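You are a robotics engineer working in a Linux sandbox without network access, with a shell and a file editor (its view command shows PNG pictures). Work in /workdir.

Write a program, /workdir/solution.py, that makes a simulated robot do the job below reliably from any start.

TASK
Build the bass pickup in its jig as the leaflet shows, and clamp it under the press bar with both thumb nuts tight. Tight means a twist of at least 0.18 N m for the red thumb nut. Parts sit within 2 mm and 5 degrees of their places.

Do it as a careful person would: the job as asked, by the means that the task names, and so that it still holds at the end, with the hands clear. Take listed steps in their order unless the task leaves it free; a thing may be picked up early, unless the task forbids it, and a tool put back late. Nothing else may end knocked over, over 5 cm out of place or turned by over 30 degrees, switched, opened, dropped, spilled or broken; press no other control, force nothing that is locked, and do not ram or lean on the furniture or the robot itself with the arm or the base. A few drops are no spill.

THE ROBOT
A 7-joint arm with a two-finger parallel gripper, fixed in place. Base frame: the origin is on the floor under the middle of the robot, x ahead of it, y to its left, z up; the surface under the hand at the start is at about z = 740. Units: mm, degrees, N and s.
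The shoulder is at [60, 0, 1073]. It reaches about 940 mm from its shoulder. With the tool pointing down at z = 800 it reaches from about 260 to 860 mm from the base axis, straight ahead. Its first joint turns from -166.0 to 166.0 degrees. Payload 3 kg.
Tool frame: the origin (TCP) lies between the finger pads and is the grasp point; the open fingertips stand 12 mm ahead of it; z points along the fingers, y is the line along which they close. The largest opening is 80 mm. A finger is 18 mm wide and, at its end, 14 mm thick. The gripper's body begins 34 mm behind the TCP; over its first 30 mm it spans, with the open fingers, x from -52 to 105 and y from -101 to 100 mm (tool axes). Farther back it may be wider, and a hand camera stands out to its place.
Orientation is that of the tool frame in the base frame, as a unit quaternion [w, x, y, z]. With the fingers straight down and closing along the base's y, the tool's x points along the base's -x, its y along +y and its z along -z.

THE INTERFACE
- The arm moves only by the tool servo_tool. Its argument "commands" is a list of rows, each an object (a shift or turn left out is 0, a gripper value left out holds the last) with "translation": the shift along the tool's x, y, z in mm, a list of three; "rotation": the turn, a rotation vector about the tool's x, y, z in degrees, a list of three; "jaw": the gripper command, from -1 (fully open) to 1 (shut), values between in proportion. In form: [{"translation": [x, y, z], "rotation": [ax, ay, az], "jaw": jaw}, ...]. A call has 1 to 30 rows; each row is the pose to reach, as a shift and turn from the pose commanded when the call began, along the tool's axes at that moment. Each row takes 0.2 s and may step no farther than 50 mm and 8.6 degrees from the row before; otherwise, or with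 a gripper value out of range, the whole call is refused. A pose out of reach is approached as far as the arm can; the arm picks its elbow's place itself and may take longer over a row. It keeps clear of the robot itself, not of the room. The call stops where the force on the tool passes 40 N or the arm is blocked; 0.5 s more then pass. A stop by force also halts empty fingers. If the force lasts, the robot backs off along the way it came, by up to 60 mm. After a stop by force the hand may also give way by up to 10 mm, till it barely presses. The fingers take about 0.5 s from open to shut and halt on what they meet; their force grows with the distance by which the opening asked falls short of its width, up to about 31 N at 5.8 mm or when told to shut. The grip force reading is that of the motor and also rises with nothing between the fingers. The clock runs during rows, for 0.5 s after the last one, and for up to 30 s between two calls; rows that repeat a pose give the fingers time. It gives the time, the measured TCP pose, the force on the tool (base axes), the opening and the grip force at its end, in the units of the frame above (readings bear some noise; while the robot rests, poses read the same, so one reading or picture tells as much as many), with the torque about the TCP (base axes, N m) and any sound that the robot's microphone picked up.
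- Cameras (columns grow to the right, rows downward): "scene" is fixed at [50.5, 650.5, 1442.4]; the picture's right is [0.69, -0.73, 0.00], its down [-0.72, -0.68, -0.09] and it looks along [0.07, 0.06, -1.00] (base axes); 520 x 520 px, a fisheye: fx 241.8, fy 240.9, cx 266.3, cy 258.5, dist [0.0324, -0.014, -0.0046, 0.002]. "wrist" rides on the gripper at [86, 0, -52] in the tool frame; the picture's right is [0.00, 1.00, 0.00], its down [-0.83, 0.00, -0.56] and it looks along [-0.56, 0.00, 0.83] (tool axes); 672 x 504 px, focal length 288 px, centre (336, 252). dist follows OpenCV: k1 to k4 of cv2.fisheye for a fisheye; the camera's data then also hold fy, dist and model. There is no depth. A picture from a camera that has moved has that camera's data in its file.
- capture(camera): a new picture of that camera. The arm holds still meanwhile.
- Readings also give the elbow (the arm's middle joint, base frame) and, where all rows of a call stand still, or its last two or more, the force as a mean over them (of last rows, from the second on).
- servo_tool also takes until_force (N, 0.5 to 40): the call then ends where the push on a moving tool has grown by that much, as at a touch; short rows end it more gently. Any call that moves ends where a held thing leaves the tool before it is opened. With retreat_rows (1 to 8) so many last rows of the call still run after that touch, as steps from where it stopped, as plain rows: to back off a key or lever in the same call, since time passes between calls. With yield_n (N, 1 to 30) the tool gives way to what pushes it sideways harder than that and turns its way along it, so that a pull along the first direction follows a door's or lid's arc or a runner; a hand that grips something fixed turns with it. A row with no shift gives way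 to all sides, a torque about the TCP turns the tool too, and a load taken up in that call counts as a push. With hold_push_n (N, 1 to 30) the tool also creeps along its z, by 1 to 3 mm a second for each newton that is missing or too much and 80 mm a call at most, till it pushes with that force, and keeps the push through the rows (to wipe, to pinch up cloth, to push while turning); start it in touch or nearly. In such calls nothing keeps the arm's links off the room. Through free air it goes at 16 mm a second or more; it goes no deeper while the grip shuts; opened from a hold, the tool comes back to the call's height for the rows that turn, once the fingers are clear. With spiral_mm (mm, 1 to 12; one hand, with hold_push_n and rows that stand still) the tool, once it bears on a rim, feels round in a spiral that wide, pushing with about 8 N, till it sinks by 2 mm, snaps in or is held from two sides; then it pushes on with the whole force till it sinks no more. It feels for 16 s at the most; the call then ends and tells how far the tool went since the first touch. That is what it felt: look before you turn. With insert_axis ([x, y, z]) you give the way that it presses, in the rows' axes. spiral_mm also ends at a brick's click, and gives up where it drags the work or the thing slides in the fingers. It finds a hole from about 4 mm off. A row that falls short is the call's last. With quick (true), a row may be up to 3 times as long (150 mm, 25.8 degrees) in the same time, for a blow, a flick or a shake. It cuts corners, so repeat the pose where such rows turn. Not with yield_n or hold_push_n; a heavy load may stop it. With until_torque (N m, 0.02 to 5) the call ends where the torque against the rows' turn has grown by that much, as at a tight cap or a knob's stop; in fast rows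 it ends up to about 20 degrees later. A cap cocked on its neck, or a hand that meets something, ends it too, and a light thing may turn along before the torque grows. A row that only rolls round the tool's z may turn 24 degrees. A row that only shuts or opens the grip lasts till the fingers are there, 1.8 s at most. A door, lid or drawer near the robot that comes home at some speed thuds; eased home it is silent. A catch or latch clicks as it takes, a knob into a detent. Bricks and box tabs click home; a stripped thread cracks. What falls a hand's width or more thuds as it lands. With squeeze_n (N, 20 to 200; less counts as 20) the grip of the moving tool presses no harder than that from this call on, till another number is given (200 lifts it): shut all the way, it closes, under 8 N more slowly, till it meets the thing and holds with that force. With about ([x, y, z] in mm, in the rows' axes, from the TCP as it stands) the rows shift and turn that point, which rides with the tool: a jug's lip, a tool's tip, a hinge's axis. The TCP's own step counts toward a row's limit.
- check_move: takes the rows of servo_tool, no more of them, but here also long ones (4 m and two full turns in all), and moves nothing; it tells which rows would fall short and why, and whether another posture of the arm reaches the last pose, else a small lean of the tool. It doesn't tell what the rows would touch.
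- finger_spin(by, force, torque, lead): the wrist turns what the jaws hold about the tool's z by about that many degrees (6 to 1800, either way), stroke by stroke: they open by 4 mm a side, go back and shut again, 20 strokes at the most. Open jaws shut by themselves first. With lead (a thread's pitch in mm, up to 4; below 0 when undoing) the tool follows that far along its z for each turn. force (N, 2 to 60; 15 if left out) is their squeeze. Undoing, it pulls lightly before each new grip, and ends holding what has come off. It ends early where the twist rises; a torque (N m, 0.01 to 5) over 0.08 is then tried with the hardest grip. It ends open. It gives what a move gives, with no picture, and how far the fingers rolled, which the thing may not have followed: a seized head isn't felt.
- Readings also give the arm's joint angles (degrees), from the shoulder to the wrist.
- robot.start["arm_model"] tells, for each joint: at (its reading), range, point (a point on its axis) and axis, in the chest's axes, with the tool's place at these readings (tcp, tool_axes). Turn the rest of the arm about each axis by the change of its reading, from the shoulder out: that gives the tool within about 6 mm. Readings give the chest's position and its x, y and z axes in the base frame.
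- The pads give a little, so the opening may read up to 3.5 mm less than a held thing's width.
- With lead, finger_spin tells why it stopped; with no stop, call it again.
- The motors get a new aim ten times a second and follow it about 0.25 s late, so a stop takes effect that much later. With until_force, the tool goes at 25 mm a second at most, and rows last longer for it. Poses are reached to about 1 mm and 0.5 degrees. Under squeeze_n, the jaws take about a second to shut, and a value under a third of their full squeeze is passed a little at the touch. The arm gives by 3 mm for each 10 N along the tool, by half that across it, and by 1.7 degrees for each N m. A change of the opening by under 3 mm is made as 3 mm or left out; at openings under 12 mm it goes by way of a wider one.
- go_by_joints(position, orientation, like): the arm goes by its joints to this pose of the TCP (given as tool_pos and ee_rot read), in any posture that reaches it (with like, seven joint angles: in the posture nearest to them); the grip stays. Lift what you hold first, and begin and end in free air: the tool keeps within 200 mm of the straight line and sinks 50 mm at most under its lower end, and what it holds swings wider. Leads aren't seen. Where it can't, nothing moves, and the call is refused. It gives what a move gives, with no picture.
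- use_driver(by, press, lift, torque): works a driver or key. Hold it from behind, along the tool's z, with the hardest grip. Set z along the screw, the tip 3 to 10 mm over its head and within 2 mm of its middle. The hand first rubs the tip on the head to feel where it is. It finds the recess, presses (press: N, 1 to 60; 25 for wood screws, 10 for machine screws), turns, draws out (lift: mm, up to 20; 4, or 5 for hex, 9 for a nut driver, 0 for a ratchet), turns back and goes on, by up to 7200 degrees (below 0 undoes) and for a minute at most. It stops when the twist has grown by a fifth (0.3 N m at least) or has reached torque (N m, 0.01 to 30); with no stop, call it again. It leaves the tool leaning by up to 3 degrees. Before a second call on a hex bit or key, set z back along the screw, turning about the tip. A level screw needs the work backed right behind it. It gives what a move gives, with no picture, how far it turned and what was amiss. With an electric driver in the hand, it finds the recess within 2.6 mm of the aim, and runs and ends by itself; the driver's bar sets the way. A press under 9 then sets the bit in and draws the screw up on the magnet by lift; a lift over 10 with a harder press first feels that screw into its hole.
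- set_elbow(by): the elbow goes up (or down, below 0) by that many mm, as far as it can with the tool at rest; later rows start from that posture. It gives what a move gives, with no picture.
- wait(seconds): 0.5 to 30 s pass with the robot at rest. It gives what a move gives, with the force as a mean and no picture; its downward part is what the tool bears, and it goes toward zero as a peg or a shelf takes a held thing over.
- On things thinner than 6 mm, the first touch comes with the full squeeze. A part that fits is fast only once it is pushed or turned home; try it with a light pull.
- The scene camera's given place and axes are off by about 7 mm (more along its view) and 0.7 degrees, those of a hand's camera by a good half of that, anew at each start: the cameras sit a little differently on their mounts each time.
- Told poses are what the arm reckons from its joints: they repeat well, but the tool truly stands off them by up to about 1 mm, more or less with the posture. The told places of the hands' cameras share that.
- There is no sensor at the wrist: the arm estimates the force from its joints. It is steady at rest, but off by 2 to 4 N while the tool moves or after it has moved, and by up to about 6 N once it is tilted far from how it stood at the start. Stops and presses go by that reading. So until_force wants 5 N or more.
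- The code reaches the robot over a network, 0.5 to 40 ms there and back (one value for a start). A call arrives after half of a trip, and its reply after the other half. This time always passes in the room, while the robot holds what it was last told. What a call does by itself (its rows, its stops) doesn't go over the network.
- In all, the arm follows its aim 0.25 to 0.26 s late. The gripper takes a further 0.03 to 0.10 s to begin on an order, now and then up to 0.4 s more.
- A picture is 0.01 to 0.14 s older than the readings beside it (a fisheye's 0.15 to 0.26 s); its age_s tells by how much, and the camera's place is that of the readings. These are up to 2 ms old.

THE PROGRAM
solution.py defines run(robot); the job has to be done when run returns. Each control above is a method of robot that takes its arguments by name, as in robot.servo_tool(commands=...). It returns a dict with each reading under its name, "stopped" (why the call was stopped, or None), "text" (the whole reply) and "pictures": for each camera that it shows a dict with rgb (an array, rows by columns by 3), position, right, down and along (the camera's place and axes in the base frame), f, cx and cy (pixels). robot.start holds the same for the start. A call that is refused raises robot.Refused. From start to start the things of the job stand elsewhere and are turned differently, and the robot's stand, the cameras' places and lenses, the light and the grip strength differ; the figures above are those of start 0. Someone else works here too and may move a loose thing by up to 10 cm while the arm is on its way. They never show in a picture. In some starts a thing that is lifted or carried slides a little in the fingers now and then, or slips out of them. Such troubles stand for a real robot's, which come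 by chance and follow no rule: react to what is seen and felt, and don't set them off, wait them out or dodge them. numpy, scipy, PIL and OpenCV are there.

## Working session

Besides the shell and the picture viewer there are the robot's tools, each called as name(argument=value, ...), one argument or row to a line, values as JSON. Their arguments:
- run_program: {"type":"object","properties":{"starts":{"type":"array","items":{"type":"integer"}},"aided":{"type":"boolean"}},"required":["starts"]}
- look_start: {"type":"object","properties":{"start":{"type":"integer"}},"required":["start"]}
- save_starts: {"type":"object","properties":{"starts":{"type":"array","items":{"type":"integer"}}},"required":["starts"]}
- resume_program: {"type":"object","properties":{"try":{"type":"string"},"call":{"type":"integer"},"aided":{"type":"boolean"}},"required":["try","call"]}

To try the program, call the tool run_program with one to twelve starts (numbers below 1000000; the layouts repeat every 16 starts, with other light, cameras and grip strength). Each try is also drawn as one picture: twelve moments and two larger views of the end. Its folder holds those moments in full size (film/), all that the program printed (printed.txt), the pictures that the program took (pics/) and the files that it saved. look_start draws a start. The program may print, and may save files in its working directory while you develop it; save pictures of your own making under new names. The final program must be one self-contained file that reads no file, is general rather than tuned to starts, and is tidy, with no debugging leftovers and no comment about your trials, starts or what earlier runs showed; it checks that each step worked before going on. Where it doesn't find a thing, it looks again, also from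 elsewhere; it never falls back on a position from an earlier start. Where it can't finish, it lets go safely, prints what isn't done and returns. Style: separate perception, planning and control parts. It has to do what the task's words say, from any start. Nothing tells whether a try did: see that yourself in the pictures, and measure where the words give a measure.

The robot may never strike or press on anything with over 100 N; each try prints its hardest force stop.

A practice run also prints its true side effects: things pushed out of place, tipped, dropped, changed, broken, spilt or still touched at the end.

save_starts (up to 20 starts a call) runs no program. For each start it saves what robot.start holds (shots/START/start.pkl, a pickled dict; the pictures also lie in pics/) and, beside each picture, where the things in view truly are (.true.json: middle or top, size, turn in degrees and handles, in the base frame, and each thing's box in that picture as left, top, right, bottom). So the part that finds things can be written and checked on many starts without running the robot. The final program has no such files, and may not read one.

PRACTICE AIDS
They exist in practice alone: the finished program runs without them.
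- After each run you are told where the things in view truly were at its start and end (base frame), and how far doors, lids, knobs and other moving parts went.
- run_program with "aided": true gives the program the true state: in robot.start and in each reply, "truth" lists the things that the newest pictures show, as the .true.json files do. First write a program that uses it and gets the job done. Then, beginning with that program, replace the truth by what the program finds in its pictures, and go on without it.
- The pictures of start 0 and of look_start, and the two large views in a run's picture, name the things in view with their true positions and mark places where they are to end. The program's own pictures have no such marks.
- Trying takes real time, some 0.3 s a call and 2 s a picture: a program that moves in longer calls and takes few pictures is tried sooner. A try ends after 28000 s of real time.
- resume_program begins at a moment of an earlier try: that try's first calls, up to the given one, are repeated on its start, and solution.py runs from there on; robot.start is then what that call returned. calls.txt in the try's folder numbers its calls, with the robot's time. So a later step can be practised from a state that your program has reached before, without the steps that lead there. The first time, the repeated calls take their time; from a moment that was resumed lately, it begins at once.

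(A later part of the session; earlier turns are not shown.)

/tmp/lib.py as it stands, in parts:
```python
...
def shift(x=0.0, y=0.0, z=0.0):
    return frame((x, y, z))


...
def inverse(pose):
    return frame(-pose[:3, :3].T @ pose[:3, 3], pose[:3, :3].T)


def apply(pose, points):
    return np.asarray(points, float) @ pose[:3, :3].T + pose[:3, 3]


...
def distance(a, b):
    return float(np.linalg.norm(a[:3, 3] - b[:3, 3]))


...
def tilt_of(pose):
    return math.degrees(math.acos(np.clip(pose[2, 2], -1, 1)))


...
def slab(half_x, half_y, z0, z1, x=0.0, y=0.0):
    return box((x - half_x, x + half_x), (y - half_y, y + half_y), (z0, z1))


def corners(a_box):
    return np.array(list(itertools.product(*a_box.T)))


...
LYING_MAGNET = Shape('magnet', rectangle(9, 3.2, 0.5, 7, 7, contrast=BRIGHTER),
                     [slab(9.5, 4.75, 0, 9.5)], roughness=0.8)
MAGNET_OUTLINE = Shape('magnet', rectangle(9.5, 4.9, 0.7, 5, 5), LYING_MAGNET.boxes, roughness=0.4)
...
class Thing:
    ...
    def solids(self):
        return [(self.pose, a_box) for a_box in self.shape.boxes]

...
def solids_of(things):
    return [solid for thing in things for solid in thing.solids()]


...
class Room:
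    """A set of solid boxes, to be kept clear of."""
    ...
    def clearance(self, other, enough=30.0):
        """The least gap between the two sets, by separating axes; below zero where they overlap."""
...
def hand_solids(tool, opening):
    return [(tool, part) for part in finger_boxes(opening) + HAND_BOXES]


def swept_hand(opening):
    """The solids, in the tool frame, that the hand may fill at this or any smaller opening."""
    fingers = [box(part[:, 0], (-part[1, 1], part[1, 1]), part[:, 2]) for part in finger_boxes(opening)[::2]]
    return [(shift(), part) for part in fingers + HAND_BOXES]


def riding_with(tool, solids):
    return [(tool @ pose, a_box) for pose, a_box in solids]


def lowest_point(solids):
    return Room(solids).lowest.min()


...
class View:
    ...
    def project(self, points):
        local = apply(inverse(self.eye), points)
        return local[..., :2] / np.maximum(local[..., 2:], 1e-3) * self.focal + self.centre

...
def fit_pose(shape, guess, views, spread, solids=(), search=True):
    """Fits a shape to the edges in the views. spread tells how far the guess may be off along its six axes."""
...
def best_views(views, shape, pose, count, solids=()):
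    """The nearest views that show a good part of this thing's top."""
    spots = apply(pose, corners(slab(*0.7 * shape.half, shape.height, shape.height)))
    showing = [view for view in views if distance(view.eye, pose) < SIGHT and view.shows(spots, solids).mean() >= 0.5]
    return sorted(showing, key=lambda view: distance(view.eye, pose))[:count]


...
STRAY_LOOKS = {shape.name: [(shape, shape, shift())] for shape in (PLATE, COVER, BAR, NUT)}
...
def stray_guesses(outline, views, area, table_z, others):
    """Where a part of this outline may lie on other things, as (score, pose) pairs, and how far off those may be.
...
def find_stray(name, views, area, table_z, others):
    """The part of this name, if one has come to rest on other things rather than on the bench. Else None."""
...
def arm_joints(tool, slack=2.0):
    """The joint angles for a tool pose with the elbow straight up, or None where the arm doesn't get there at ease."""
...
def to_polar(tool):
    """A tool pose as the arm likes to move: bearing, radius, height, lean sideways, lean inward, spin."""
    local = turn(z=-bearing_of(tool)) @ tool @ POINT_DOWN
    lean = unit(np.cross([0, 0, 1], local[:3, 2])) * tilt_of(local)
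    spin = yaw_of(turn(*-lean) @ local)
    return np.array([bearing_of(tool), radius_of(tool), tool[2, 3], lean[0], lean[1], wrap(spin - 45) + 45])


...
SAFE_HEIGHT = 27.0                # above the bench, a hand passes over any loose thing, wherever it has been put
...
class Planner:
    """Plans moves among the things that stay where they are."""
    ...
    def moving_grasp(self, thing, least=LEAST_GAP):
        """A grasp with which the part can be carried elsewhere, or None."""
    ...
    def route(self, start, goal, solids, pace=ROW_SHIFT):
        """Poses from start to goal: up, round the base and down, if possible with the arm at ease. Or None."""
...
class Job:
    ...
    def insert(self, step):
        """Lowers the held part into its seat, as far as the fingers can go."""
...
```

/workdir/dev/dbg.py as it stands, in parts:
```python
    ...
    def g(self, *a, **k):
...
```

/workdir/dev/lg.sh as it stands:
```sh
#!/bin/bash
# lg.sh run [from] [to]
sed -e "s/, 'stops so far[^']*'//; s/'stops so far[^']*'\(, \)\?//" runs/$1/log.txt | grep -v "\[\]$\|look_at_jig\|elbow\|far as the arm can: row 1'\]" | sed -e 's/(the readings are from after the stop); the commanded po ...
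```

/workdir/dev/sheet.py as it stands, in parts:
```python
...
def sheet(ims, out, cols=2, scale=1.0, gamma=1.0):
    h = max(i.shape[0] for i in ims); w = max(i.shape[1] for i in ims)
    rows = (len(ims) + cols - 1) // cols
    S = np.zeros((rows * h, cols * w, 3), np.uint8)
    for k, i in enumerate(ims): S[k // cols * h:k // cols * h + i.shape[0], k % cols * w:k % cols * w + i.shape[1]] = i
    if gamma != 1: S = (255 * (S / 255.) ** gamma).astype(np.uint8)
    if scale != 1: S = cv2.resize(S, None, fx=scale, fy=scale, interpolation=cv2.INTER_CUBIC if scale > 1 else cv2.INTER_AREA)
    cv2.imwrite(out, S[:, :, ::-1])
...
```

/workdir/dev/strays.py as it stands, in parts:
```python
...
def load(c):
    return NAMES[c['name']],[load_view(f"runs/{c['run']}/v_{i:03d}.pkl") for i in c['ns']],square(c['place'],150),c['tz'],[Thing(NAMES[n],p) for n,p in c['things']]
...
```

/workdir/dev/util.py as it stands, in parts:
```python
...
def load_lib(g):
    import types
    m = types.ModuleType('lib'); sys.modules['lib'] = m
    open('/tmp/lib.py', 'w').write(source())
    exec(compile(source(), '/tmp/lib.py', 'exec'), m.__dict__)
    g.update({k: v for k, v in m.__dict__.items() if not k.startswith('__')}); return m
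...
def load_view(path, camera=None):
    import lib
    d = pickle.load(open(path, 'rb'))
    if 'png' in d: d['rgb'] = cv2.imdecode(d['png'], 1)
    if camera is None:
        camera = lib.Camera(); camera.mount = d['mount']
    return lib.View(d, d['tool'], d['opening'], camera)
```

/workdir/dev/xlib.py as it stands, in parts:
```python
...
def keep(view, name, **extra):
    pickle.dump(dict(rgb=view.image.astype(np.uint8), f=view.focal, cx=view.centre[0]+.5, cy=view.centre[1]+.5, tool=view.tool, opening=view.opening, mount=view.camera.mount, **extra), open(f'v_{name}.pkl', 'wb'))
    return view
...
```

run_program(
  starts=[3,5,7,9,10,14],
  aided=true,
)

```text
start 3: the program ran to its end; ended at 1314 s after 748 calls; force stops 1, the hardest at 40 N; side effects: none; picture: runs/052_start3/film.png
truly, at the start (base frame, mm): brass baseplate middle [457.0, 257.0, 746.0], turned -97.0 degrees; wound coil middle [712.0, 493.0, 747.0], turned -90.0 degrees; rod magnet middle [905.0, 88.0, 749.0], turned -153.0 degrees; rod magnet middle [751.0, 394.0, 749.0], turned 77.0 degrees; rod magnet middle [724.0, 292.0, 749.0], turned 79.0 degrees; rod magnet middle [492.0, 175.0, 749.0], turned -50.0 degrees; rod magnet middle [599.0, 189.0, 749.0], turned -31.0 degrees; rod magnet middle [788.0, 42.0, 749.0], turned -4.0 degrees; rod magnet middle [773.0, 281.0, 749.0], turned 111.0 degrees; rod magnet middle [592.0, 417.0, 749.0], turned 165.0 degrees; pickup cover shell middle [567.0, 636.0, 748.0], turned 155.0 degrees; press bar middle [718.0, 65.0, 746.0], turned -104.0 degrees; red thumb nut middle [648.0, -89.0, 747.0], turned 119.0 degrees; red thumb nut middle [475.0, 77.0, 747.0], turned 46.0 degrees; magnet holder middle [610.0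, 75.0, 748.0], turned -90.0 degrees
truly, at the end (base frame, mm): brass baseplate middle [645.0, 300.0, 762.0], turned -90.0 degrees; wound coil middle [656.0, 300.0, 766.0], turned -90.0 degrees; wound coil middle [634.0, 299.0, 766.0], turned -90.0 degrees; rod magnet middle [657.0, 329.0, 768.0], turned 54.0 degrees; rod magnet middle [656.0, 309.0, 768.0], turned 124.0 degrees; rod magnet middle [656.0, 290.0, 768.0], turned 143.0 degrees; rod magnet middle [656.0, 271.0, 768.0], turned 11.0 degrees; pickup cover shell middle [617.0, 300.0, 771.0], turned 90.0 degrees; press bar middle [718.0, 65.0, 746.0], turned -104.0 degrees; plate rest middle [585.0, 500.0, 745.0], turned -90.0 degrees; magnet holder middle [610.0, 75.0, 748.0], turned -90.0 degrees; pickup leaflet middle [910.0, 372.0, 873.0], turned -88.0 degrees
Trying again: a move fell short (stopped in row 4: the held thing left the tool; the commanded pose is now the measured one).
Trying again: practice drop of the magnet.
Trying again: practice drop of the magnet.
Trying again: practice drop of the magnet.
Trying again: a move fell short (stopped in row 4: the held thing left the tool; the commanded pose is now the measured one).
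Trying again: a move fell short (stopped in row 4: the held thing left the tool; the commanded pose is now the measured one).
Trying again: the fingers missed the magnet.
Trying again: practice drop of the magnet.
Trying again: practice drop of the cover.
Trying again: there is no clear way for the hand.
Trying again: there is no clear way for the hand.
Trying again: there is no clear way for the hand.
Trying again: there is no clear way for the hand.
Trying again: there is no clear way for the hand.
Trying again: there is no clear way for the hand.
Trying again: there is no clear way for the hand.
Trying again: there is no clear way for the hand.
Stopped: there is no clear way for the hand. Not done: fit a cover (1), fit a press bar (1), fit a thumb nut (2), tighten a thumb nut (2).
real time 1268 s, 748 calls, 235 pictures

start 5: the program ran to its end; ended at 1618 s after 821 calls; force stops 0; side effects: none; picture: runs/052_start5/film.png
truly, at the start (base frame, mm): brass baseplate middle [437.0, 684.0, 746.0], turned -18.0 degrees; wound coil middle [437.0, 379.0, 747.0], turned -41.0 degrees; wound coil middle [333.0, 480.0, 747.0], turned -16.0 degrees; rod magnet middle [540.0, 572.0, 749.0], turned -74.0 degrees; rod magnet middle [686.0, 488.0, 749.0], turned -16.0 degrees; rod magnet middle [717.0, 522.0, 749.0], turned 19.0 degrees; rod magnet middle [521.0, 426.0, 749.0], turned -37.0 degrees; rod magnet middle [589.0, 580.0, 749.0], turned -3.0 degrees; rod magnet middle [819.0, 78.0, 749.0], turned -24.0 degrees; rod magnet middle [736.0, 406.0, 749.0], turned 18.0 degrees; rod magnet middle [731.0, 132.0, 749.0], turned -127.0 degrees; pickup cover shell middle [233.0, 692.0, 748.0], turned -162.0 degrees; press bar middle [493.0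, 210.0, 746.0], turned 145.0 degrees; red thumb nut middle [867.0, 216.0, 747.0], turned -125.0 degrees; red thumb nut middle [788.0, 316.0, 747.0], turned -32.0 degrees
truly, at the end (base frame, mm): brass baseplate middle [598.0, 456.0, 762.0], turned -45.0 degrees; pickup cover shell middle [598.0, 457.0, 767.0], turned 135.0 degrees; press bar middle [598.0, 456.0, 784.0], turned 135.0 degrees; red thumb nut middle [646.0, 408.0, 798.0], turned -105.0 degrees; red thumb nut middle [549.0, 504.0, 798.0], turned 75.0 degrees; pickup leaflet middle [765.0, 668.0, 873.0], turned -48.0 degrees; plate rest middle [414.0, 555.0, 745.0], turned -45.0 degrees; magnet holder middle [732.0, 272.0, 748.0], turned -45.0 degrees
Trying again: practice drop of the magnet.
Trying again: practice drop of the magnet.
Trying again: practice drop of the magnet.
Trying again: practice drop of the magnet.
Trying again: practice drop of the cover.
Trying again: practice drop of the cover.
Trying again: a move fell short (stopped in row 11: the held thing left the tool; the commanded pose is now the measured one).
Trying again: practice drop of the press bar.
Trying again: practice drop of the thumb nut.
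Trying again: practice drop of the thumb nut.
A thumb nut is tight at about 0.46 N m.
A thumb nut is tight at about 0.49 N m.
The pickup is built and clamped.
real time 1638 s, 821 calls, 233 pictures

start 7: the program ran to its end; ended at 1513 s after 840 calls; force stops 0; side effects: bp nut0 on the floor; picture: runs/052_start7/film.png
truly, at the start (base frame, mm): brass baseplate middle [71.0, 747.0, 746.0], turned 139.0 degrees; wound coil middle [547.0, 649.0, 747.0], turned 94.0 degrees; wound coil middle [351.0, 507.0, 747.0], turned 88.0 degrees; rod magnet middle [629.0, 592.0, 749.0], turned -20.0 degrees; rod magnet middle [491.0, 389.0, 749.0], turned 176.0 degrees; rod magnet middle [651.0, 328.0, 749.0], turned -164.0 degrees; rod magnet middle [619.0, 632.0, 749.0], turned 24.0 degrees; rod magnet middle [429.0, 429.0, 749.0], turned -168.0 degrees; rod magnet middle [467.0, 404.0, 749.0], turned 64.0 degrees; rod magnet middle [650.0, 271.0, 749.0], turned 158.0 degrees; pickup cover shell middle [199.0, 657.0, 748.0], turned 122.0 degrees; press bar middle [718.0, 490.0, 746.0], turned -50.0 degrees; red thumb nut middle [541.0, 296.0, 747.0], turned -13.0 degrees; red thumb nut middle [748.0, 333.0, 747.0], turned 89.0 degrees; magnet holder middle [590.0, 414.0, 748.0], turned -45.0 degrees
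truly, at the end (base frame, mm): brass baseplate middle [457.0, 597.0, 762.0], turned 135.0 degrees; pickup cover shell middle [457.0, 598.0, 767.0], turned 135.0 degrees; press bar middle [456.0, 597.0, 784.0], turned -45.0 degrees; red thumb nut middle [408.0, 646.0, 798.0], turned 137.0 degrees; plate rest middle [272.0, 697.0, 745.0], turned -45.0 degrees; pickup leaflet middle [642.0, 796.0, 873.0], turned -47.0 degrees
Trying again: practice drop of the magnet.
Trying again: practice drop of the magnet.
Trying again: practice drop of the magnet.
Trying again: practice drop of the magnet.
Trying again: the magnet no longer lies as it did.
Trying again: practice drop of the cover.
Trying again: practice drop of the cover.
Trying again: practice drop of the press bar.
Trying again: practice drop of the press bar.
Trying again: practice drop of the thumb nut.
Stopped: no thumb nut is to be found. Not done: fit a thumb nut (1), tighten a thumb nut (2).
real time 1450 s, 840 calls, 279 pictures

start 9: the program ran to its end; ended at 1646 s after 880 calls; force stops 0; side effects: none; picture: runs/052_start9/film.png
truly, at the start (base frame, mm): brass baseplate middle [598.0, 457.0, 753.0], turned -125.0 degrees; wound coil middle [750.0, 540.0, 747.0], turned 88.0 degrees; wound coil middle [452.0, 469.0, 747.0], turned -24.0 degrees; rod magnet middle [579.0, -39.0, 749.0], turned -50.0 degrees; rod magnet middle [469.0, 61.0, 749.0], turned 159.0 degrees; rod magnet middle [717.0, 209.0, 749.0], turned 142.0 degrees; rod magnet middle [514.0, 10.0, 749.0], turned 155.0 degrees; rod magnet middle [510.0, 168.0, 749.0], turned -159.0 degrees; rod magnet middle [742.0, 360.0, 749.0], turned 81.0 degrees; rod magnet middle [734.0, 63.0, 749.0],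 turned 131.0 degrees; rod magnet middle [550.0, 292.0, 749.0], turned -175.0 degrees; pickup cover shell middle [639.0, 633.0, 748.0], turned -49.0 degrees; press bar middle [789.0, -5.0, 746.0], turned 167.0 degrees; red thumb nut middle [518.0, 236.0, 747.0], turned -84.0 degrees; red thumb nut middle [709.0, -91.0, 747.0], turned -141.0 degrees; magnet holder middle [610.0, 75.0, 748.0], turned -90.0 degrees
truly, at the end (base frame, mm): brass baseplate middle [645.0, 300.0, 762.0], turned -90.0 degrees; wound coil middle [656.0, 299.0, 766.0], turned 91.0 degrees; wound coil middle [634.0, 300.0, 766.0], turned -90.0 degrees; rod magnet middle [657.0, 290.0, 768.0], turned -20.0 degrees; rod magnet middle [657.0, 271.0, 768.0], turned 173.0 degrees; rod magnet middle [634.0, 309.0, 768.0], turned 98.0 degrees; rod magnet middle [656.0, 328.0, 768.0], turned 52.0 degrees; rod magnet middle [657.0, 309.0, 768.0], turned -150.0 degrees; rod magnet middle [634.0, 290.0, 768.0], turned -168.0 degrees; rod magnet middle [634.0, 328.0, 768.0], turned 146.0 degrees; rod magnet middle [634.0, 271.0, 768.0], turned 170.0 degrees; pickup cover shell middle [514.0, 321.0, 748.0], turned -93.0 degrees; press bar middle [789.0, -5.0, 746.0], turned 167.0 degrees; red thumb nut middle [461.0, 160.0, 747.0], turned -84.0 degrees; red thumb nut middle [709.0, -91.0, 747.0], turned -141.0 degrees; plate rest middle [584.0, 518.0, 745.0], turned -88.0 degrees
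Trying again: practice drop of the magnet.
Trying again: practice drop of the magnet.
Trying again: practice drop of the magnet.
Trying again: practice drop of the magnet.
Trying again: the magnet is out of reach.
Trying again: the magnet is out of reach.
Trying again: the magnet is out of reach.
Trying again: the magnet is out of reach.
Trying again: the magnet is out of reach.
Trying again: the cover no longer lies as it did.
Trying again: practice drop of the cover.
Stopped: no cover is to be found. Not done: fit a cover (1), fit a press bar (1), fit a thumb nut (2), tighten a thumb nut (2).
real time 1659 s, 880 calls, 300 pictures

start 10: the program ran to its end; ended at 1194 s after 639 calls; force stops 0; side effects: none; picture: runs/052_start10/film.png
truly, at the start (base frame, mm): brass baseplate middle [714.0, 426.0, 746.0], turned -30.0 degrees; wound coil middle [697.0, 304.0, 747.0], turned -173.0 degrees; wound coil middle [732.0, 234.0, 747.0], turned -38.0 degrees; rod magnet middle [741.0, -103.0, 749.0], turned 27.0 degrees; rod magnet middle [633.0, -243.0, 749.0], turned 23.0 degrees; rod magnet middle [559.0, 138.0, 749.0], turned -42.0 degrees; rod magnet middle [674.0, -44.0, 749.0], turned 55.0 degrees; rod magnet middle [830.0, -164.0, 749.0], turned 77.0 degrees; rod magnet middle [472.0, 178.0, 749.0], turned -48.0 degrees; rod magnet middle [544.0, 24.0, 749.0], turned 139.0 degrees; rod magnet middle [406.0, -103.0, 749.0], turned 67.0 degrees; pickup cover shell middle [569.0, 434.0, 748.0], turned -143.0 degrees; press bar middle [810.0, -241.0, 746.0], turned -9.0 degrees; red thumb nut middle [446.0, -282.0, 747.0], turned 177.0 degrees; red thumb nut middle [750.0, 10.0, 747.0], turned -13.0 degrees; magnet holder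 middle [610.0, -125.0, 748.0], turned -90.0 degrees
truly, at the end (base frame, mm): brass baseplate middle [645.0, 100.0, 762.0], turned -90.0 degrees; wound coil middle [633.0, 100.0, 766.0], turned -90.0 degrees; wound coil middle [656.0, 100.0, 766.0], turned 90.0 degrees; rod magnet middle [633.0, 128.0, 768.0], turned 39.0 degrees; rod magnet middle [678.0, 88.0, 762.0], turned 97.0 degrees; rod magnet middle [633.0, 71.0, 768.0], turned -31.0 degrees; rod magnet middle [633.0, 90.0, 768.0], turned 83.0 degrees; rod magnet middle [655.0, 90.0, 768.0], turned 123.0 degrees; rod magnet middle [633.0, 109.0, 768.0], turned -53.0 degrees; rod magnet middle [655.0, 110.0, 768.0], turned 128.0 degrees; rod magnet middle [656.0, 71.0, 768.0], turned 98.0 degrees; pickup cover shell middle [569.0, 434.0, 748.0], turned -143.0 degrees; press bar middle [810.0, -241.0, 746.0], turned -9.0 degrees; red thumb nut middle [446.0, -282.0, 747.0], turned 177.0 degrees; red thumb nut middle [750.0, 10.0, 747.0], turned -13.0 degrees; plate rest middle [585.0, 300.0, 745.0], turned -90.0 degrees
Trying again: a move fell short (stopped in row 15: the held thing left the tool; the commanded pose is now the measured one).
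Trying again: practice drop of the magnet.
Trying again: practice drop of the magnet.
Trying again: practice drop of the magnet.
Stopped: no magnet is to be found. Not done: fit a magnet (1), fit a cover (1), fit a press bar (1), fit a thumb nut (2), tighten a thumb nut (2).
real time 1293 s, 639 calls, 221 pictures

start 14: the program ran to its end; ended at 2003 s after 1053 calls; force stops 0; side effects: none; picture: runs/052_start14/film.png
truly, at the start (base frame, mm): brass baseplate middle [266.0, 463.0, 752.0], turned -117.0 degrees; wound coil middle [393.0, 680.0, 747.0], turned -38.0 degrees; wound coil middle [410.0, 447.0, 747.0], turned 27.0 degrees; rod magnet middle [499.0, 647.0, 749.0], turned 105.0 degrees; rod magnet middle [421.0, 531.0, 749.0], turned 173.0 degrees; rod magnet middle [724.0, 373.0, 749.0], turned -51.0 degrees; rod magnet middle [729.0, 266.0, 749.0], turned -24.0 degrees; rod magnet middle [759.0, 422.0, 749.0], turned 173.0 degrees; rod magnet middle [561.0, 622.0, 749.0], turned -168.0 degrees; rod magnet middle [797.0, 313.0, 749.0], turned 131.0 degrees; rod magnet middle [444.0, 415.0, 749.0], turned 78.0 degrees; pickup cover shell middle [277.0, 771.0, 748.0], turned 114.0 degrees; press bar middle [577.0, 271.0, 746.0], turned -27.0 degrees; red thumb nut middle [520.0, 399.0, 747.0], turned -38.0 degrees; red thumb nut middle [856.0, 389.0, 747.0], turned -5.0 degrees; magnet holder middle [661.0, 343.0, 748.0], turned -45.0 degrees
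truly, at the end (base frame, mm): brass baseplate middle [527.0, 527.0, 762.0], turned -45.0 degrees; pickup cover shell middle [528.0, 527.0, 767.0], turned 135.0 degrees; press bar middle [527.0, 527.0, 784.0], turned -45.0 degrees; red thumb nut middle [575.0, 479.0, 798.0], turned 87.0 degrees; red thumb nut middle [479.0, 575.0, 798.0], turned 114.0 degrees; pickup leaflet middle [700.0, 722.0, 873.0], turned -50.0 degrees; magnet holder middle [661.0, 343.0, 748.0], turned -45.0 degrees; plate rest middle [265.0, 530.0, 745.0], turned -13.0 degrees
Trying again: a move fell short (stopped in row 4: the held thing left the tool; the commanded pose is now the measured one).
Trying again: practice drop of the magnet.
Trying again: practice drop of the magnet.
Trying again: practice drop of the magnet.
Trying again: practice drop of the magnet.
Trying again: practice drop of the cover.
Trying again: practice drop of the cover.
Trying again: practice drop of the press bar.
Trying again: practice drop of the press bar.
Trying again: practice drop of the thumb nut.
Trying again: a move fell short (stopped in row 4: the held thing left the tool; the commanded pose is now the measured one).
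Trying again: a move fell short (stopped in row 18: the held thing left the tool; the commanded pose is now the measured one).
Trying again: a move fell short (stopped in row 17: the held thing left the tool; the commanded pose is now the measured one).
Trying again: a move fell short (stopped in row 3: the held thing left the tool; the commanded pose is now the measured one).
Trying again: practice drop of the thumb nut.
A thumb nut is tight at about 0.36 N m.
A thumb nut is tight at about 0.41 N m.
The pickup is built and clamped.
real time 2054 s, 1053 calls, 296 pictures
```

```bash
cd /workdir; f() { W=140 dev/lg.sh 052_start$1 | grep "DROP\|STRAY\|!!\|^take(\|^drag\|force\|TRUE.*cover\|TRUE.*nut\|search" | grep -v "practice"; }; echo == 3; f 3 | tail -19 | head -11; echo == 7; f 7 | tail -14 | head -5;  echo == 9; f 9 | tail -42 | head -34; echo == 10; f 10 | tail -16 | head -11
```

```text
== 3
!! Setback('there is no clear way for the hand')
STRAY cover [205, 206, 207, 208] cover@[619.5 299.7 763.5]/y90/t24 10s
take(cover@[619.5 299.7 763.5]/y90/t24, G[-0.   0.4 20.2] y0 t4 o63) #682
!! Setback('there is no clear way for the hand')
STRAY cover [210, 211, 212, 213] cover@[619.7 300.  763.6]/y90/t24 11s
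take(cover@[619.7 300.  763.6]/y90/t24, G[-0.   0.4 20.2] y0 t4 o63) #695
!! Setback('there is no clear way for the hand')
STRAY cover [215, 216, 217, 218] cover@[619.7 299.6 763.6]/y90/t24 11s
take(cover@[619.7 299.6 763.6]/y90/t24, G[-0.   0.4 20.2] y0 t4 o63) #708
!! Setback('there is no clear way for the hand')
STRAY cover [220, 221, 222, 223] cover@[619.6 299.8 763.6]/y90/t24 11s
== 7
take(press bar@[620.  520.  740.1]/y120/t0, G[-0.  0. 15.] y0 t0 o50) #624
DROP press bar jig frame [ 0.  -0.  56.2]
take(thumb nut@[541.1 295.6 740.2]/y0/t0, G[ 0.  -0.  16.5] y105 t0 o40) #647
DROP thumb nut jig frame [68.6 14.  58.6]
STRAY thumb nut [209, 210, 211, 212] None 1s
== 9
take(magnet@[468.7  61.9 740.2]/y0/t0, G[-0. -0. 23.] y75 t0 o24) #236
take(magnet@[514.4  10.2 739.8]/y0/t0, G[-0. -0. 23.] y75 t0 o24) #254
DROP magnet jig frame [-9.8 -7.6 28.6]
STRAY magnet [86, 87, 88, 89] magnet_@[656.9 305.3 773. ]/y73/t0 18s
take(magnet_@[656.9 305.3 773. ]/y73/t0, G[-9.6 -2.3 11.4] y-90 t90 o28) #278 -> False
take(magnet_@[655.3 305.1 773. ]/y78/t0, G[-9.6 -4.9 12.9] y-90 t90 o28) #280
take(magnet@[579.  -39.1 740.2]/y0/t0, G[-0. -0. 23.] y60 t0 o24) #298
take(magnet_@[545.8 298.2 740.2]/y120/t0, G[-8.1  0.   9.5] y180 t90 o24) #315
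take(magnet_@[480.1 300.  740.2]/y122/t0, G[-10.7   0.   17.2] y0 t41 o24) #339
take(magnet@[480.  300.  740.1]/y120/t0, G[-0.  0. 23.] y-15 t0 o24) #354
take(magnet_@[537.1 352.3 740.2]/y74/t0, G[-8.1  0.   9.5] y180 t90 o24) #369
take(magnet_@[538.6 359.4 740.2]/y122/t0, G[-10.7   0.   17.2] y0 t41 o24) #392
take(magnet@[540.  360.  740.1]/y30/t0, G[ 0. -0. 23.] y105 t0 o24) #406
DROP magnet jig frame [29.3 -7.6 28.6]
STRAY magnet [131, 132, 133, 134] None 17s
search_bench(magnet) #429
STRAY magnet [153, 154, 155, 156] magnet_@[657.6 328.9 772.3]/y0/t0 14s
take(thumb nut@[518.2 236.  740.3]/y0/t0, G[-0.  -0.  16.5] y90 t0 o40) #482
!! Setback('the magnet is out of reach')
!! Setback('the magnet is out of reach')
!! Setback('the magnet is out of reach')
!! Setback('the magnet is out of reach')
!! Setback('the magnet is out of reach')
take(magnet_@[658.9 329.3 772.5]/y-2/t0, G[-9.6 -0.   9.5] y90 t90 o28) #593
take(magnet_@[561.1 357.8 740.2]/y170/t0, G[-8.1 -0.   9.5] y-146 t90 o24) #613
take(magnet_@[540.4 360.4 740.2]/y121/t0, G[-10.7   0.   17.2] y0 t41 o24) #636
take(magnet@[540.  360.  740.1]/y60/t0, G[-0. -0. 23.] y75 t0 o24) #652
drag(cover@[639.1 632.8 740.1]/y131/t0, [15]) #686
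!! Setback('the cover no longer lies as it did')
drag(cover@[616.2 704.3 740.2]/y131/t0, [12]) #699
take(cover@[529.  618.9 740.4]/y127/t0, G[-0.  0. 18.] y0 t0 o63) #716
DROP cover jig frame [ 2.7 59.6 29.4]
TRUE pickup cover shell [514. 321. 748.] jig frame [ 20.9 130.7  -8.5] yaw -93.0 tilt 180
STRAY cover [237, 238, 239, 240] None 11s
== 10
STRAY magnet [112, 113, 114, 115] None 16s
take(magnet@[ 829.3 -164.7  739.8]/y0/t0, G[-0.5 -2.  16.9] y75 t20 o24) #356
take(magnet@[ 800.  -180.   739.8]/y90/t0, G[-0.  0. 23.] y-30 t0 o24) #370
search_bench(magnet) #391
STRAY magnet [143, 144, 145, 146] magnet_@[611.8  89.9 757.3]/y0/t0 13s
take(magnet_@[611.8  89.9 757.3]/y0/t0, G[-9.4  0.   7.3] y180 t100 o24) #443
take(magnet_@[481.2  78.8 739.9]/y0/t0, G[-10.7   0.   17.2] y0 t41 o24) #466
take(magnet@[500.   80.  739.8]/y90/t0, G[-0.  0. 23.] y-15 t0 o24) #482
search_bench(magnet) #501
STRAY magnet [180, 181, 182, 183] None 12s
STRAY magnet [184, 185, 186, 187] None 5s
```

```bash
cd /workdir; W=140 dev/lg.sh 052_start10 | grep "DROP\|STRAY\|TRUE" | cut -c1-120 | grep -v "  9\.[0-9]\]\|11\.[0-9]\] yaw" | head -20; cat > dev/crop.py <<'EOF'
"""crop.py out size scale run:n:x,y,z ..."""
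import sys; sys.path.insert(0,'/workdir/dev')
from util import *; load_lib(globals())
def crop(run,n,p,size=170,s=2.2):
    v=load_view(f'/workdir/runs/{run}/v_{n:03d}.pkl'); x,y=v.project(np.array(p,float))
    im=cv2.getRectSubPix(v.image.astype(np.uint8),(size,size),(float(x),float(y))); return cv2.resize(im,None,fx=s,fy=s,interpolation=cv2.INTER_CUBIC)
if __name__=='__main__':
    ims=[]
    for a in sys.argv[4:]:
        run,ns,p=a.split(':')
        ims+=[crop(run,int(n),[float(x) for x in p.split(',')],int(sys.argv[2]),float(sys.argv[3])) for n in ns.split(',')]
    sheet(ims,sys.argv[1],4,gamma=0.8)
EOF
python3 dev/crop.py /tmp/a.png 130 2.2 052_start10:180,181,182,183:678,88,762 052_start9:153,154,155,156:657,329,777 052_start9:237,238,239,240:514,321,748 052_start3:205,206,207,208:619,300,770
```

```text
DROP magnet jig frame [-9.1 21.3 23.3]
TRUE rod magnet [612.  90. 762.] jig frame [-9.7 33.2  5.8] yaw 46.0 tilt 101
STRAY magnet [62, 63, 64, 65] None 12s
DROP magnet jig frame [-10.9 -16.6  28.6]
TRUE rod magnet [643.  88. 778.] jig frame [-11.7   2.2  21.8] yaw -26.0 tilt 90
TRUE rod magnet [634.  90. 769.] jig frame [-9.7 11.2 12.8] yaw 84.0 tilt 3
TRUE rod magnet [612.  90. 762.] jig frame [-9.7 33.2  5.8] yaw 46.0 tilt 101
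STRAY magnet [82, 83, 84, 85] magnet_@[645.   87.3 773.2]/y69/t0 13s
DROP magnet jig frame [ -9.4 -39.6  28.6]
TRUE rod magnet [677.  88. 765.] jig frame [-11.7 -31.8   8.8] yaw 77.0 tilt 49
TRUE rod magnet [612.  90. 762.] jig frame [-9.7 33.2  5.8] yaw 46.0 tilt 101
STRAY magnet [112, 113, 114, 115] None 16s
STRAY magnet [143, 144, 145, 146] magnet_@[611.8  89.9 757.3]/y0/t0 13s
STRAY magnet [180, 181, 182, 183] None 12s
STRAY magnet [184, 185, 186, 187] None 5s
STRAY magnet [188, 189, 190, 191] None 11s
STRAY magnet [209, 210, 211, 212] None 12s
STRAY magnet [213, 214, 215, 216] None 6s
STRAY magnet [217, 218, 219, 220] None 11s
```

View /tmp/a.png

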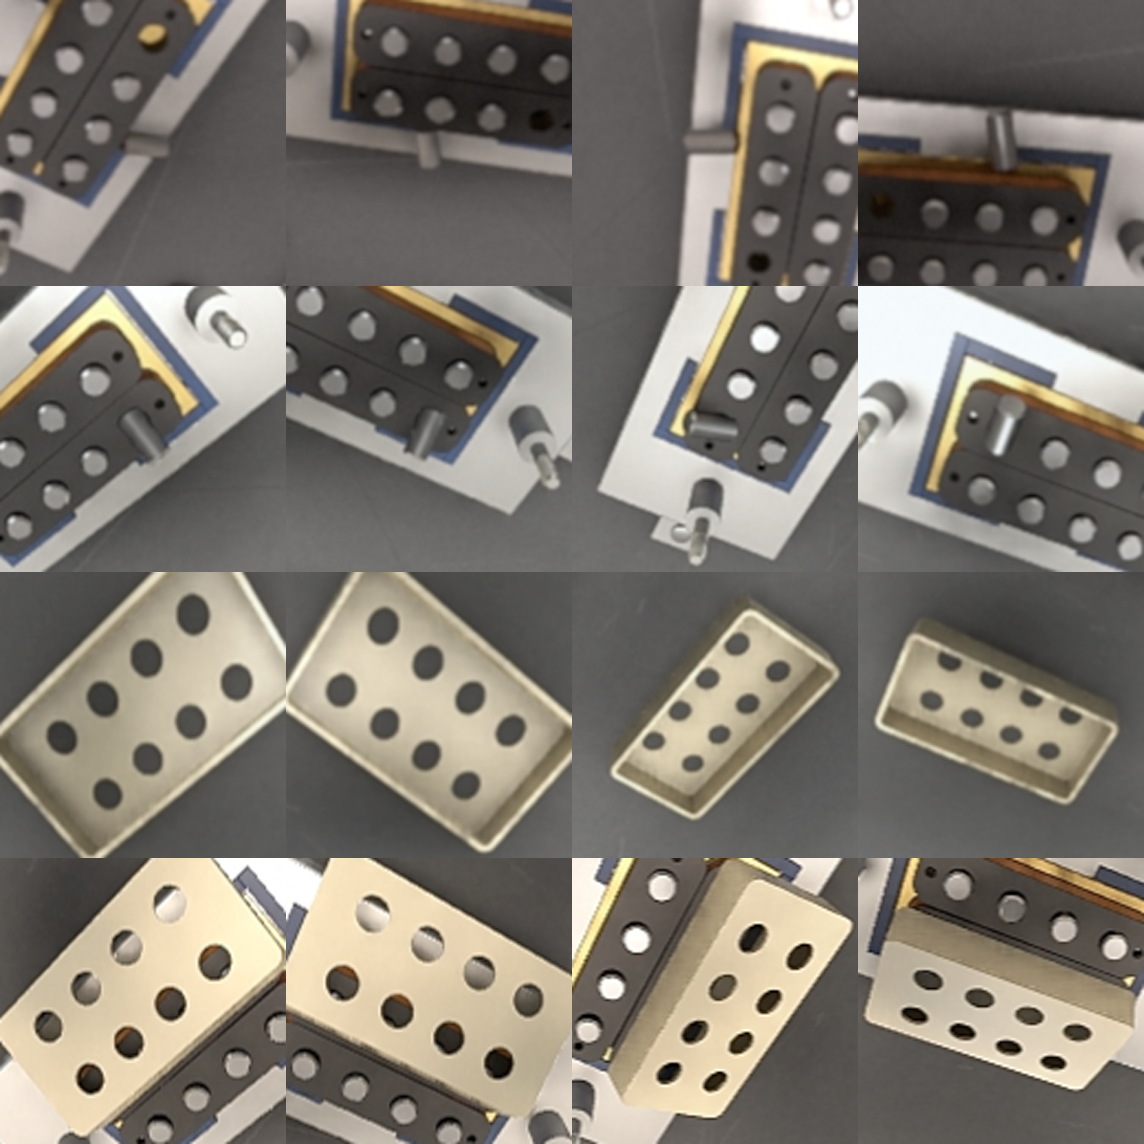

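```bash
cd /workdir; W=170 dev/lg.sh 052_start3 | awk '/DROP cover/{c=1} c' | head -34 | grep -v "^lower\|lined"; OMP_NUM_THREADS=1 python3 dev/strays.py 052_start3 052_start5 052_start7 052_start9 052_start10 052_start14 | grep -v "None [0-9]s" | cut -c1-130 | head -60; cp /tmp/strays.pkl dev/strays_52.pkl
```

```text
DROP cover jig frame [ 1.6 21.1 30. ]
!! Setback('practice drop of the cover')
recover() #631
look_around([623.8 301.7 804.1]) #633 -> [2]
TRUE pickup cover shell [617. 300. 771.] jig frame [-0.3 27.8 14.8] yaw 90.0 tilt 24
fit(cover) #642
seen_in_place(cover) #642
fit look_at_seat v194 cover q0.20 s0.29 [-0.6  0.1 -3.6 -0.1 -1.3  0.2]
STRAY cover [190, 191, 192, 193] cover@[619.4 299.7 763.6]/y90/t24 10s
take(cover@[619.4 299.7 763.6]/y90/t24, G[-0.   0.4 20.2] y0 t4 o63) #645
!! Setback('there is no clear way for the hand')
recover() #645
look_around([644.4 300.8 809.7]) #647
update [195, 198] new: [] gone: ['cover@[619.4 299.7 763.6]/y90/t24'] -> [2]
fit(cover) #655
seen_in_place(cover) #655
fit look_at_seat v199 cover q0.20 s0.24 [-0.5 -0.  -3.5  0.  -1.2  0.2]
STRAY cover [195, 196, 197, 198] cover@[619.8 299.8 763.9]/y89/t24 10s
take(cover@[619.8 299.8 763.9]/y89/t24, G[-0.   0.4 20.2] y0 t4 o63) #657
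!! Setback('there is no clear way for the hand')
recover() #657
look_around([644.5 299.8 809.6]) #659
update [200, 203] new: [] gone: ['cover@[619.8 299.8 763.9]/y89/t24'] -> [2]
fit(cover) #667
seen_in_place(cover) #667
fit look_at_seat v204 cover q0.17 s0.29 [-0.3  0.2 -2.  -0.2 -0.7  0.2]
STRAY cover [200, 201, 202, 203] cover@[619.7 300.  764.1]/y90/t24 10s
take(cover@[619.7 300.  764.1]/y90/t24, G[-0.   0.4 20.2] y0 t4 o63) #670
!! Setback('there is no clear way for the hand')
recover() #670
look_around([644.6 300.5 809.1]) #672
update [205, 208] new: [] gone: ['cover@[619.7 300.  764.1]/y90/t24'] -> [2]
fit(cover) #680
seen_in_place(cover) #680
0 052_start3 cover 190 11 [624. 302. 804.] cover@[619.4 299.7 763.6]/y90/t24 10s
1 052_start3 cover 195 11 [644. 301. 810.] cover@[619.8 299.8 763.9]/y89/t24 10s
2 052_start3 cover 200 11 [644. 300. 810.] cover@[619.7 300.  764.1]/y90/t24 10s
3 052_start3 cover 205 11 [645. 300. 809.] cover@[619.5 299.7 763.5]/y90/t24 10s
4 052_start3 cover 210 11 [644. 300. 809.] cover@[619.7 300.  763.6]/y90/t24 11s
5 052_start3 cover 215 11 [645. 300. 808.] cover@[619.7 299.6 763.6]/y90/t24 11s
6 052_start3 cover 220 11 [643. 300. 808.] cover@[619.6 299.8 763.6]/y90/t24 11s
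7 052_start3 cover 225 11 [645. 300. 809.] cover@[619.3 299.8 763.9]/y90/t24 11s
8 052_start3 cover 230 11 [646. 300. 809.] cover@[619.7 299.8 763.6]/y90/t24 12s
9 052_start5 magnet 49 4 [645. 467. 808.] magnet@[644.7 466.7 755.3]/y0/t0 14s
10 052_start5 cover 146 11 [608. 465. 804.] cover@[615.5 473.6 764. ]/y135/t23 10s
11 052_start5 cover 157 11 [592. 451. 805.] cover@[597.4 454.6 766.3]/y136/t18 10s
12 052_start7 magnet 97 8 [456. 594. 808.] magnet_@[443.5 582.3 774.2]/y45/t1 11s
20 052_start9 magnet 86 8 [652. 289. 808.] magnet_@[656.9 305.3 773. ]/y73/t0 18s
21 052_start9 magnet 131 10 [653. 330. 808.] None 17s
22 052_start9 magnet 153 10 [645. 300. 756.] magnet_@[657.6 328.9 772.3]/y0/t0 14s
23 052_start9 cover 237 11 [585. 303. 804.] None 11s
24 052_start9 cover 259 11 [645. 300. 756.] None 12s
25 052_start9 cover 263 11 [610.  76. 740.] None 12s
26 052_start9 cover 267 11 [584. 517. 740.] None 12s
27 052_start9 cover 288 11 [645. 300. 756.] None 12s
28 052_start9 cover 292 11 [610.  76. 740.] None 11s
29 052_start9 cover 296 11 [584. 517. 740.] None 11s
30 052_start10 magnet 62 4 [623.  91. 802.] None 12s
31 052_start10 magnet 82 6 [662.  89. 808.] magnet_@[645.   87.3 773.2]/y69/t0 13s
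32 052_start10 magnet 112 8 [685.  91. 807.] None 16s
33 052_start10 magnet 143 9 [645. 100. 756.] magnet_@[611.8  89.9 757.3]/y0/t0 13s
34 052_start10 magnet 180 10 [645. 100. 756.] None 12s
36 052_start10 magnet 188 10 [585. 300. 740.] None 11s
37 052_start10 magnet 209 10 [645. 100. 756.] None 12s
39 052_start10 magnet 217 10 [585. 300. 740.] None 11s
40 052_start14 magnet 60 4 [508. 495. 800.] magnet@[508.5 493.3 755.6]/y0/t0 11s
41 052_start14 magnet 78 6 [495. 537. 805.] magnet_@[498.5 545.  772.9]/y78/t1 11s
42 052_start14 magnet 127 10 [518. 558. 808.] magnet_@[506.9 561.2 773.7]/y-1/t0 12s
43 052_start14 cover 156 11 [533. 533. 805.] cover@[526.7 527.4 766.4]/y134/t17 10s
```

```bash
cd /workdir; cat > /tmp/t.py <<'EOF'
import sys; sys.path.insert(0,'dev')
from strays import *
cs=pickle.load(open('dev/strays_52.pkl','rb'))
shape,views,area,tz,things=load(cs[0]); th=find_stray('cover',views,area,tz,things); print(th.pose)
P=Planner(things,tz); g=P.moving_grasp(th); tool=th.pose@g.tool; print(to_polar(tool),arm_joints(tool))
top=max(apply(p,corners(b))[:,2].max() for p,b in th.solids())
over=shift(z=max(top+6,tz+SAFE_HEIGHT)-lowest_point(hand_solids(tool,g.opening)))@tool
print(to_polar(over),arm_joints(over))
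start=load_view('runs/052_start3/v_194.pkl').tool; print(to_polar(start),arm_joints(start))
P=Planner(things+[th],tz); sol=swept_hand(80)
print(P.route(start,over,sol) is not None, Room(riding_with(start,sol)).clearance(P.room), Room(riding_with(over,sol)).clearance(P.room))
for z in range(0,140,15): print(z,arm_joints(shift(z=z)@tool,0.5))
EOF
OMP_NUM_THREADS=1 python3 /tmp/t.py
```

```text
[[  0.  -1.  -0. 619.]
 [  1.   0.   0. 300.]
 [  0.  -0.   1. 764.]
 [  0.   0.   0.   1.]]
[ 29. 627. 782. -13. -24.  61.] [ 40.  42.   0. 116.  38. -13. -98.]
[ 29. 627. 826. -13. -24.  61.] None
[ 27. 657. 810.   0.  -0.  63.] [ 27.  39.   0. 102.   0.  39. -63.]
False 9.434758076559245 29.70453798602791
0 [ 40.  42.   0. 116.  38. -13. -98.]
15 [ 39.  40.   0. 118.  33. -11. -93.]
30 [ 38.  36.   0. 121.  23.  -8. -83.]
45 None
60 [ 32.  30.   0. 126. -11.   4. -49.]
75 [ 29.  27.   0. 125. -30.  10. -33.]
90 [ 28.  25.   0. 125. -36.  12. -28.]
105 [ 28.  23.   0. 125. -38.  14. -27.]
120 [ 28.  21.   0. 125. -38.  15. -27.]
135 [ 28.  19.   0. 125. -37.  16. -28.]
```

```bash
cd /workdir; cat > dev/t56.py <<'EOF'
import sys; sys.path.insert(0,'dev')
from strays import *
cs=pickle.load(open('dev/strays_52.pkl','rb'))
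TRUE={21:[(657.6,328.9)],22:[(657.6,328.9)],30:[(612,90)],31:[(612,90),(645,87)],32:[(612,90),(678,88)],33:[(612,90),(678,88)],34:[(678,88)],37:[(678,88)]}
for i in list(TRUE)[int(sys.argv[1])::2]:
    shape,views,area,tz,others=load(cs[i]); solids=solids_of(others); room=Room(solids)
    for shape,outline,within in STRAY_LOOKS['magnet'][:2]:
        crown=slab(*0.7*outline.half,0.4*outline.height,outline.height)
        gs,spread=stray_guesses(outline,views,area,tz,others); false=[0,0]; hits=[]
        for s,g in gs:
            near=best_views(views,outline,g,4,solids) if s>0.18 else []
            if len(near)>1 and Room([(g,crown)]).clearance(room)>-3:
                fs=[fit_pose(outline,g,near,sp,solids) for sp in (spread,(1.2,1.2,1.5,0,7,4))]
                qs=[f.quality if Room([(f.pose,crown)]).clearance(room)>0.5 else -f.quality for f in fs]
                if min(math.dist(g[:2,3],t) for t in TRUE[i])<7: hits.append(f'{g[:3,3]} s{s:.2f} q{qs[0]:.2f}/{qs[1]:.2f} t{tilt_of(fs[1].pose):.0f}')
                else: false=[max(a,s+q) for a,q in zip(false,qs)]
        print(i,'stroke' if outline is LYING_MAGNET else 'outl',f'false {false[0]:.2f}/{false[1]:.2f}',hits,flush=True)
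EOF
export OMP_NUM_THREADS=1; (timeout 550 python3 dev/t56.py 0 > /tmp/a0.txt 2>&1 & timeout 550 python3 dev/t56.py 1 > /tmp/a1.txt 2>&1; wait); cat /tmp/a0.txt /tmp/a1.txt | sort -n | cut -c1-260
```

```text
21 outl false 1.02/1.01 ['[658. 328. 773.] s0.36 q0.72/0.74 t2']
21 stroke false 0.90/0.86 ['[656. 328. 773.] s0.45 q0.69/0.72 t5']
22 outl false 0.97/0.98 ['[658. 328. 773.] s0.34 q0.68/0.68 t2']
22 stroke false 0.89/0.88 ['[656. 328. 773.] s0.49 q0.73/0.72 t2']
30 outl false 1.08/1.08 []
30 stroke false 0.82/0.83 []
31 outl false 1.08/1.07 ['[610.  90. 755.] s0.29 q0.68/0.76 t3', '[610.  90. 756.] s0.29 q0.72/0.80 t3', '[610.  90. 757.] s0.31 q0.72/0.81 t6', '[644.  86. 773.] s0.37 q-0.81/-0.81 t1']
31 stroke false 0.96/1.03 ['[644.  88. 773.] s0.77 q0.99/0.99 t1']
32 outl false 0.96/1.01 ['[680.  88. 755.] s0.26 q0.58/-0.61 t9', '[610.  90. 755.] s0.26 q0.72/0.74 t1', '[610.  90. 756.] s0.28 q0.75/0.74 t1', '[678.  88. 756.] s0.25 q0.72/0.68 t5', '[610.  90. 757.] s0.30 q0.74/0.74 t1', '[678.  88. 757.] s0.25 q0.71/0.69
32 stroke false 0.72/0.71 []
33 outl false 1.11/1.12 ['[612.  90. 755.] s0.33 q0.79/0.80 t1', '[682.  88. 755.] s0.27 q0.66/0.68 t5', '[612.  90. 756.] s0.34 q0.77/0.85 t0', '[682.  88. 756.] s0.29 q0.69/0.72 t4', '[612.  90. 757.] s0.35 q0.81/0.83 t3', '[680.  88. 757.] s0.31 q0.77/0.80 
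33 stroke false 0.60/0.59 []
34 outl false 0.91/0.89 ['[682.  88. 755.] s0.28 q0.70/0.68 t5', '[682.  88. 756.] s0.29 q0.67/0.69 t6', '[680.  88. 757.] s0.30 q0.73/0.72 t6']
34 stroke false 0.59/0.61 []
37 outl false 1.01/0.99 ['[680.  90. 755.] s0.27 q0.69/0.68 t1', '[680.  90. 756.] s0.29 q0.68/0.68 t0', '[680.  90. 757.] s0.29 q0.67/0.68 t2']
37 stroke false 0.62/0.62 []
```

```bash
cd /workdir; cat > dev/t57.py <<'EOF'
"""All magnet candidates of all cases with their merits and tints -> /tmp/cand_K.pkl"""
import sys; sys.path.insert(0,'dev')
from strays import *
cs=[c for f in ('old','52') for c in pickle.load(open(f'dev/strays_{f}.pkl','rb')) if c['name']=='magnet']
out=[]
for i in range(int(sys.argv[1]),len(cs),2):
    shape,views,area,tz,others=load(cs[i]); solids=solids_of(others); room=Room(solids); j=inverse(others[0].pose)
    outline=MAGNET_OUTLINE; crown=slab(*0.7*outline.half,0.4*outline.height,outline.height)
    gs,spread=stray_guesses(outline,views,area,tz,others); rs=[]
    for s,g in gs:
        near=best_views(views,outline,g,4,solids) if s>0.2 else []
        if len(near)>1 and Room([(g,crown)]).clearance(room)>-3:
            f=fit_pose(outline,g,near,(1.2,1.2,1,0,5,4),solids)
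            if s+f.quality>0.8 and Room([(f.pose,crown)]).clearance(room)>0.5: rs.append((s+f.quality,s,f.pose,len(near)))
    rs.sort(key=lambda r:-r[0]); keep=[]
    for r in rs:
        if all(distance(r[2],k[2])>10 for k in keep): keep.append(r)
    out+=[(i,*r,apply(j,r[2][:3,3])) for r in keep]
pickle.dump((cs,out),open(f'/tmp/cand_{sys.argv[1]}.pkl','wb'))
EOF
export OMP_NUM_THREADS=1; (timeout 570 python3 dev/t57.py 0 > /tmp/a0.txt 2>&1 & timeout 570 python3 dev/t57.py 1 > /tmp/a1.txt 2>&1; wait); cat /tmp/a0.txt /tmp/a1.txt; cat > dev/t58.py <<'EOF'
import sys; sys.path.insert(0,'dev')
from strays import *
cs,a=pickle.load(open('/tmp/cand_0.pkl','rb')); out=a+pickle.load(open('/tmp/cand_1.pkl','rb'))[1]
out=[o for o in out if o[1]>0.88]; out.sort(key=lambda o:-o[1]); seen=[]; ims=[]
for i,merit,s,pose,n,jf in out:
    key=(cs[i]['run'],tuple(np.round(jf[:2]/14)))
    if key in seen: continue
    seen.append(key); shape,views,area,tz,others=load(cs[i]); v=best_views(views,MAGNET_OUTLINE,pose,1,solids_of(others))[0]
    x,y=v.project(apply(pose,(0,0,5))); im=cv2.resize(cv2.getRectSubPix(v.image.astype(np.uint8),(56,56),(float(x),float(y))),None,fx=2.2,fy=2.2,interpolation=cv2.INTER_CUBIC)
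    cv2.putText(im,f'{len(ims)}: {merit:.2f} n{n}',(2,11),0,0.42,(255,255,0),1,cv2.LINE_AA); cv2.putText(im,'%d,%d,%d'%tuple(jf),(2,119),0,0.4,(0,255,0),1,cv2.LINE_AA); ims.append(im)
print(len(ims)); sheet(ims[:70],'/tmp/a.png',10)
EOF
python3 dev/t58.py
```

```text
93
```

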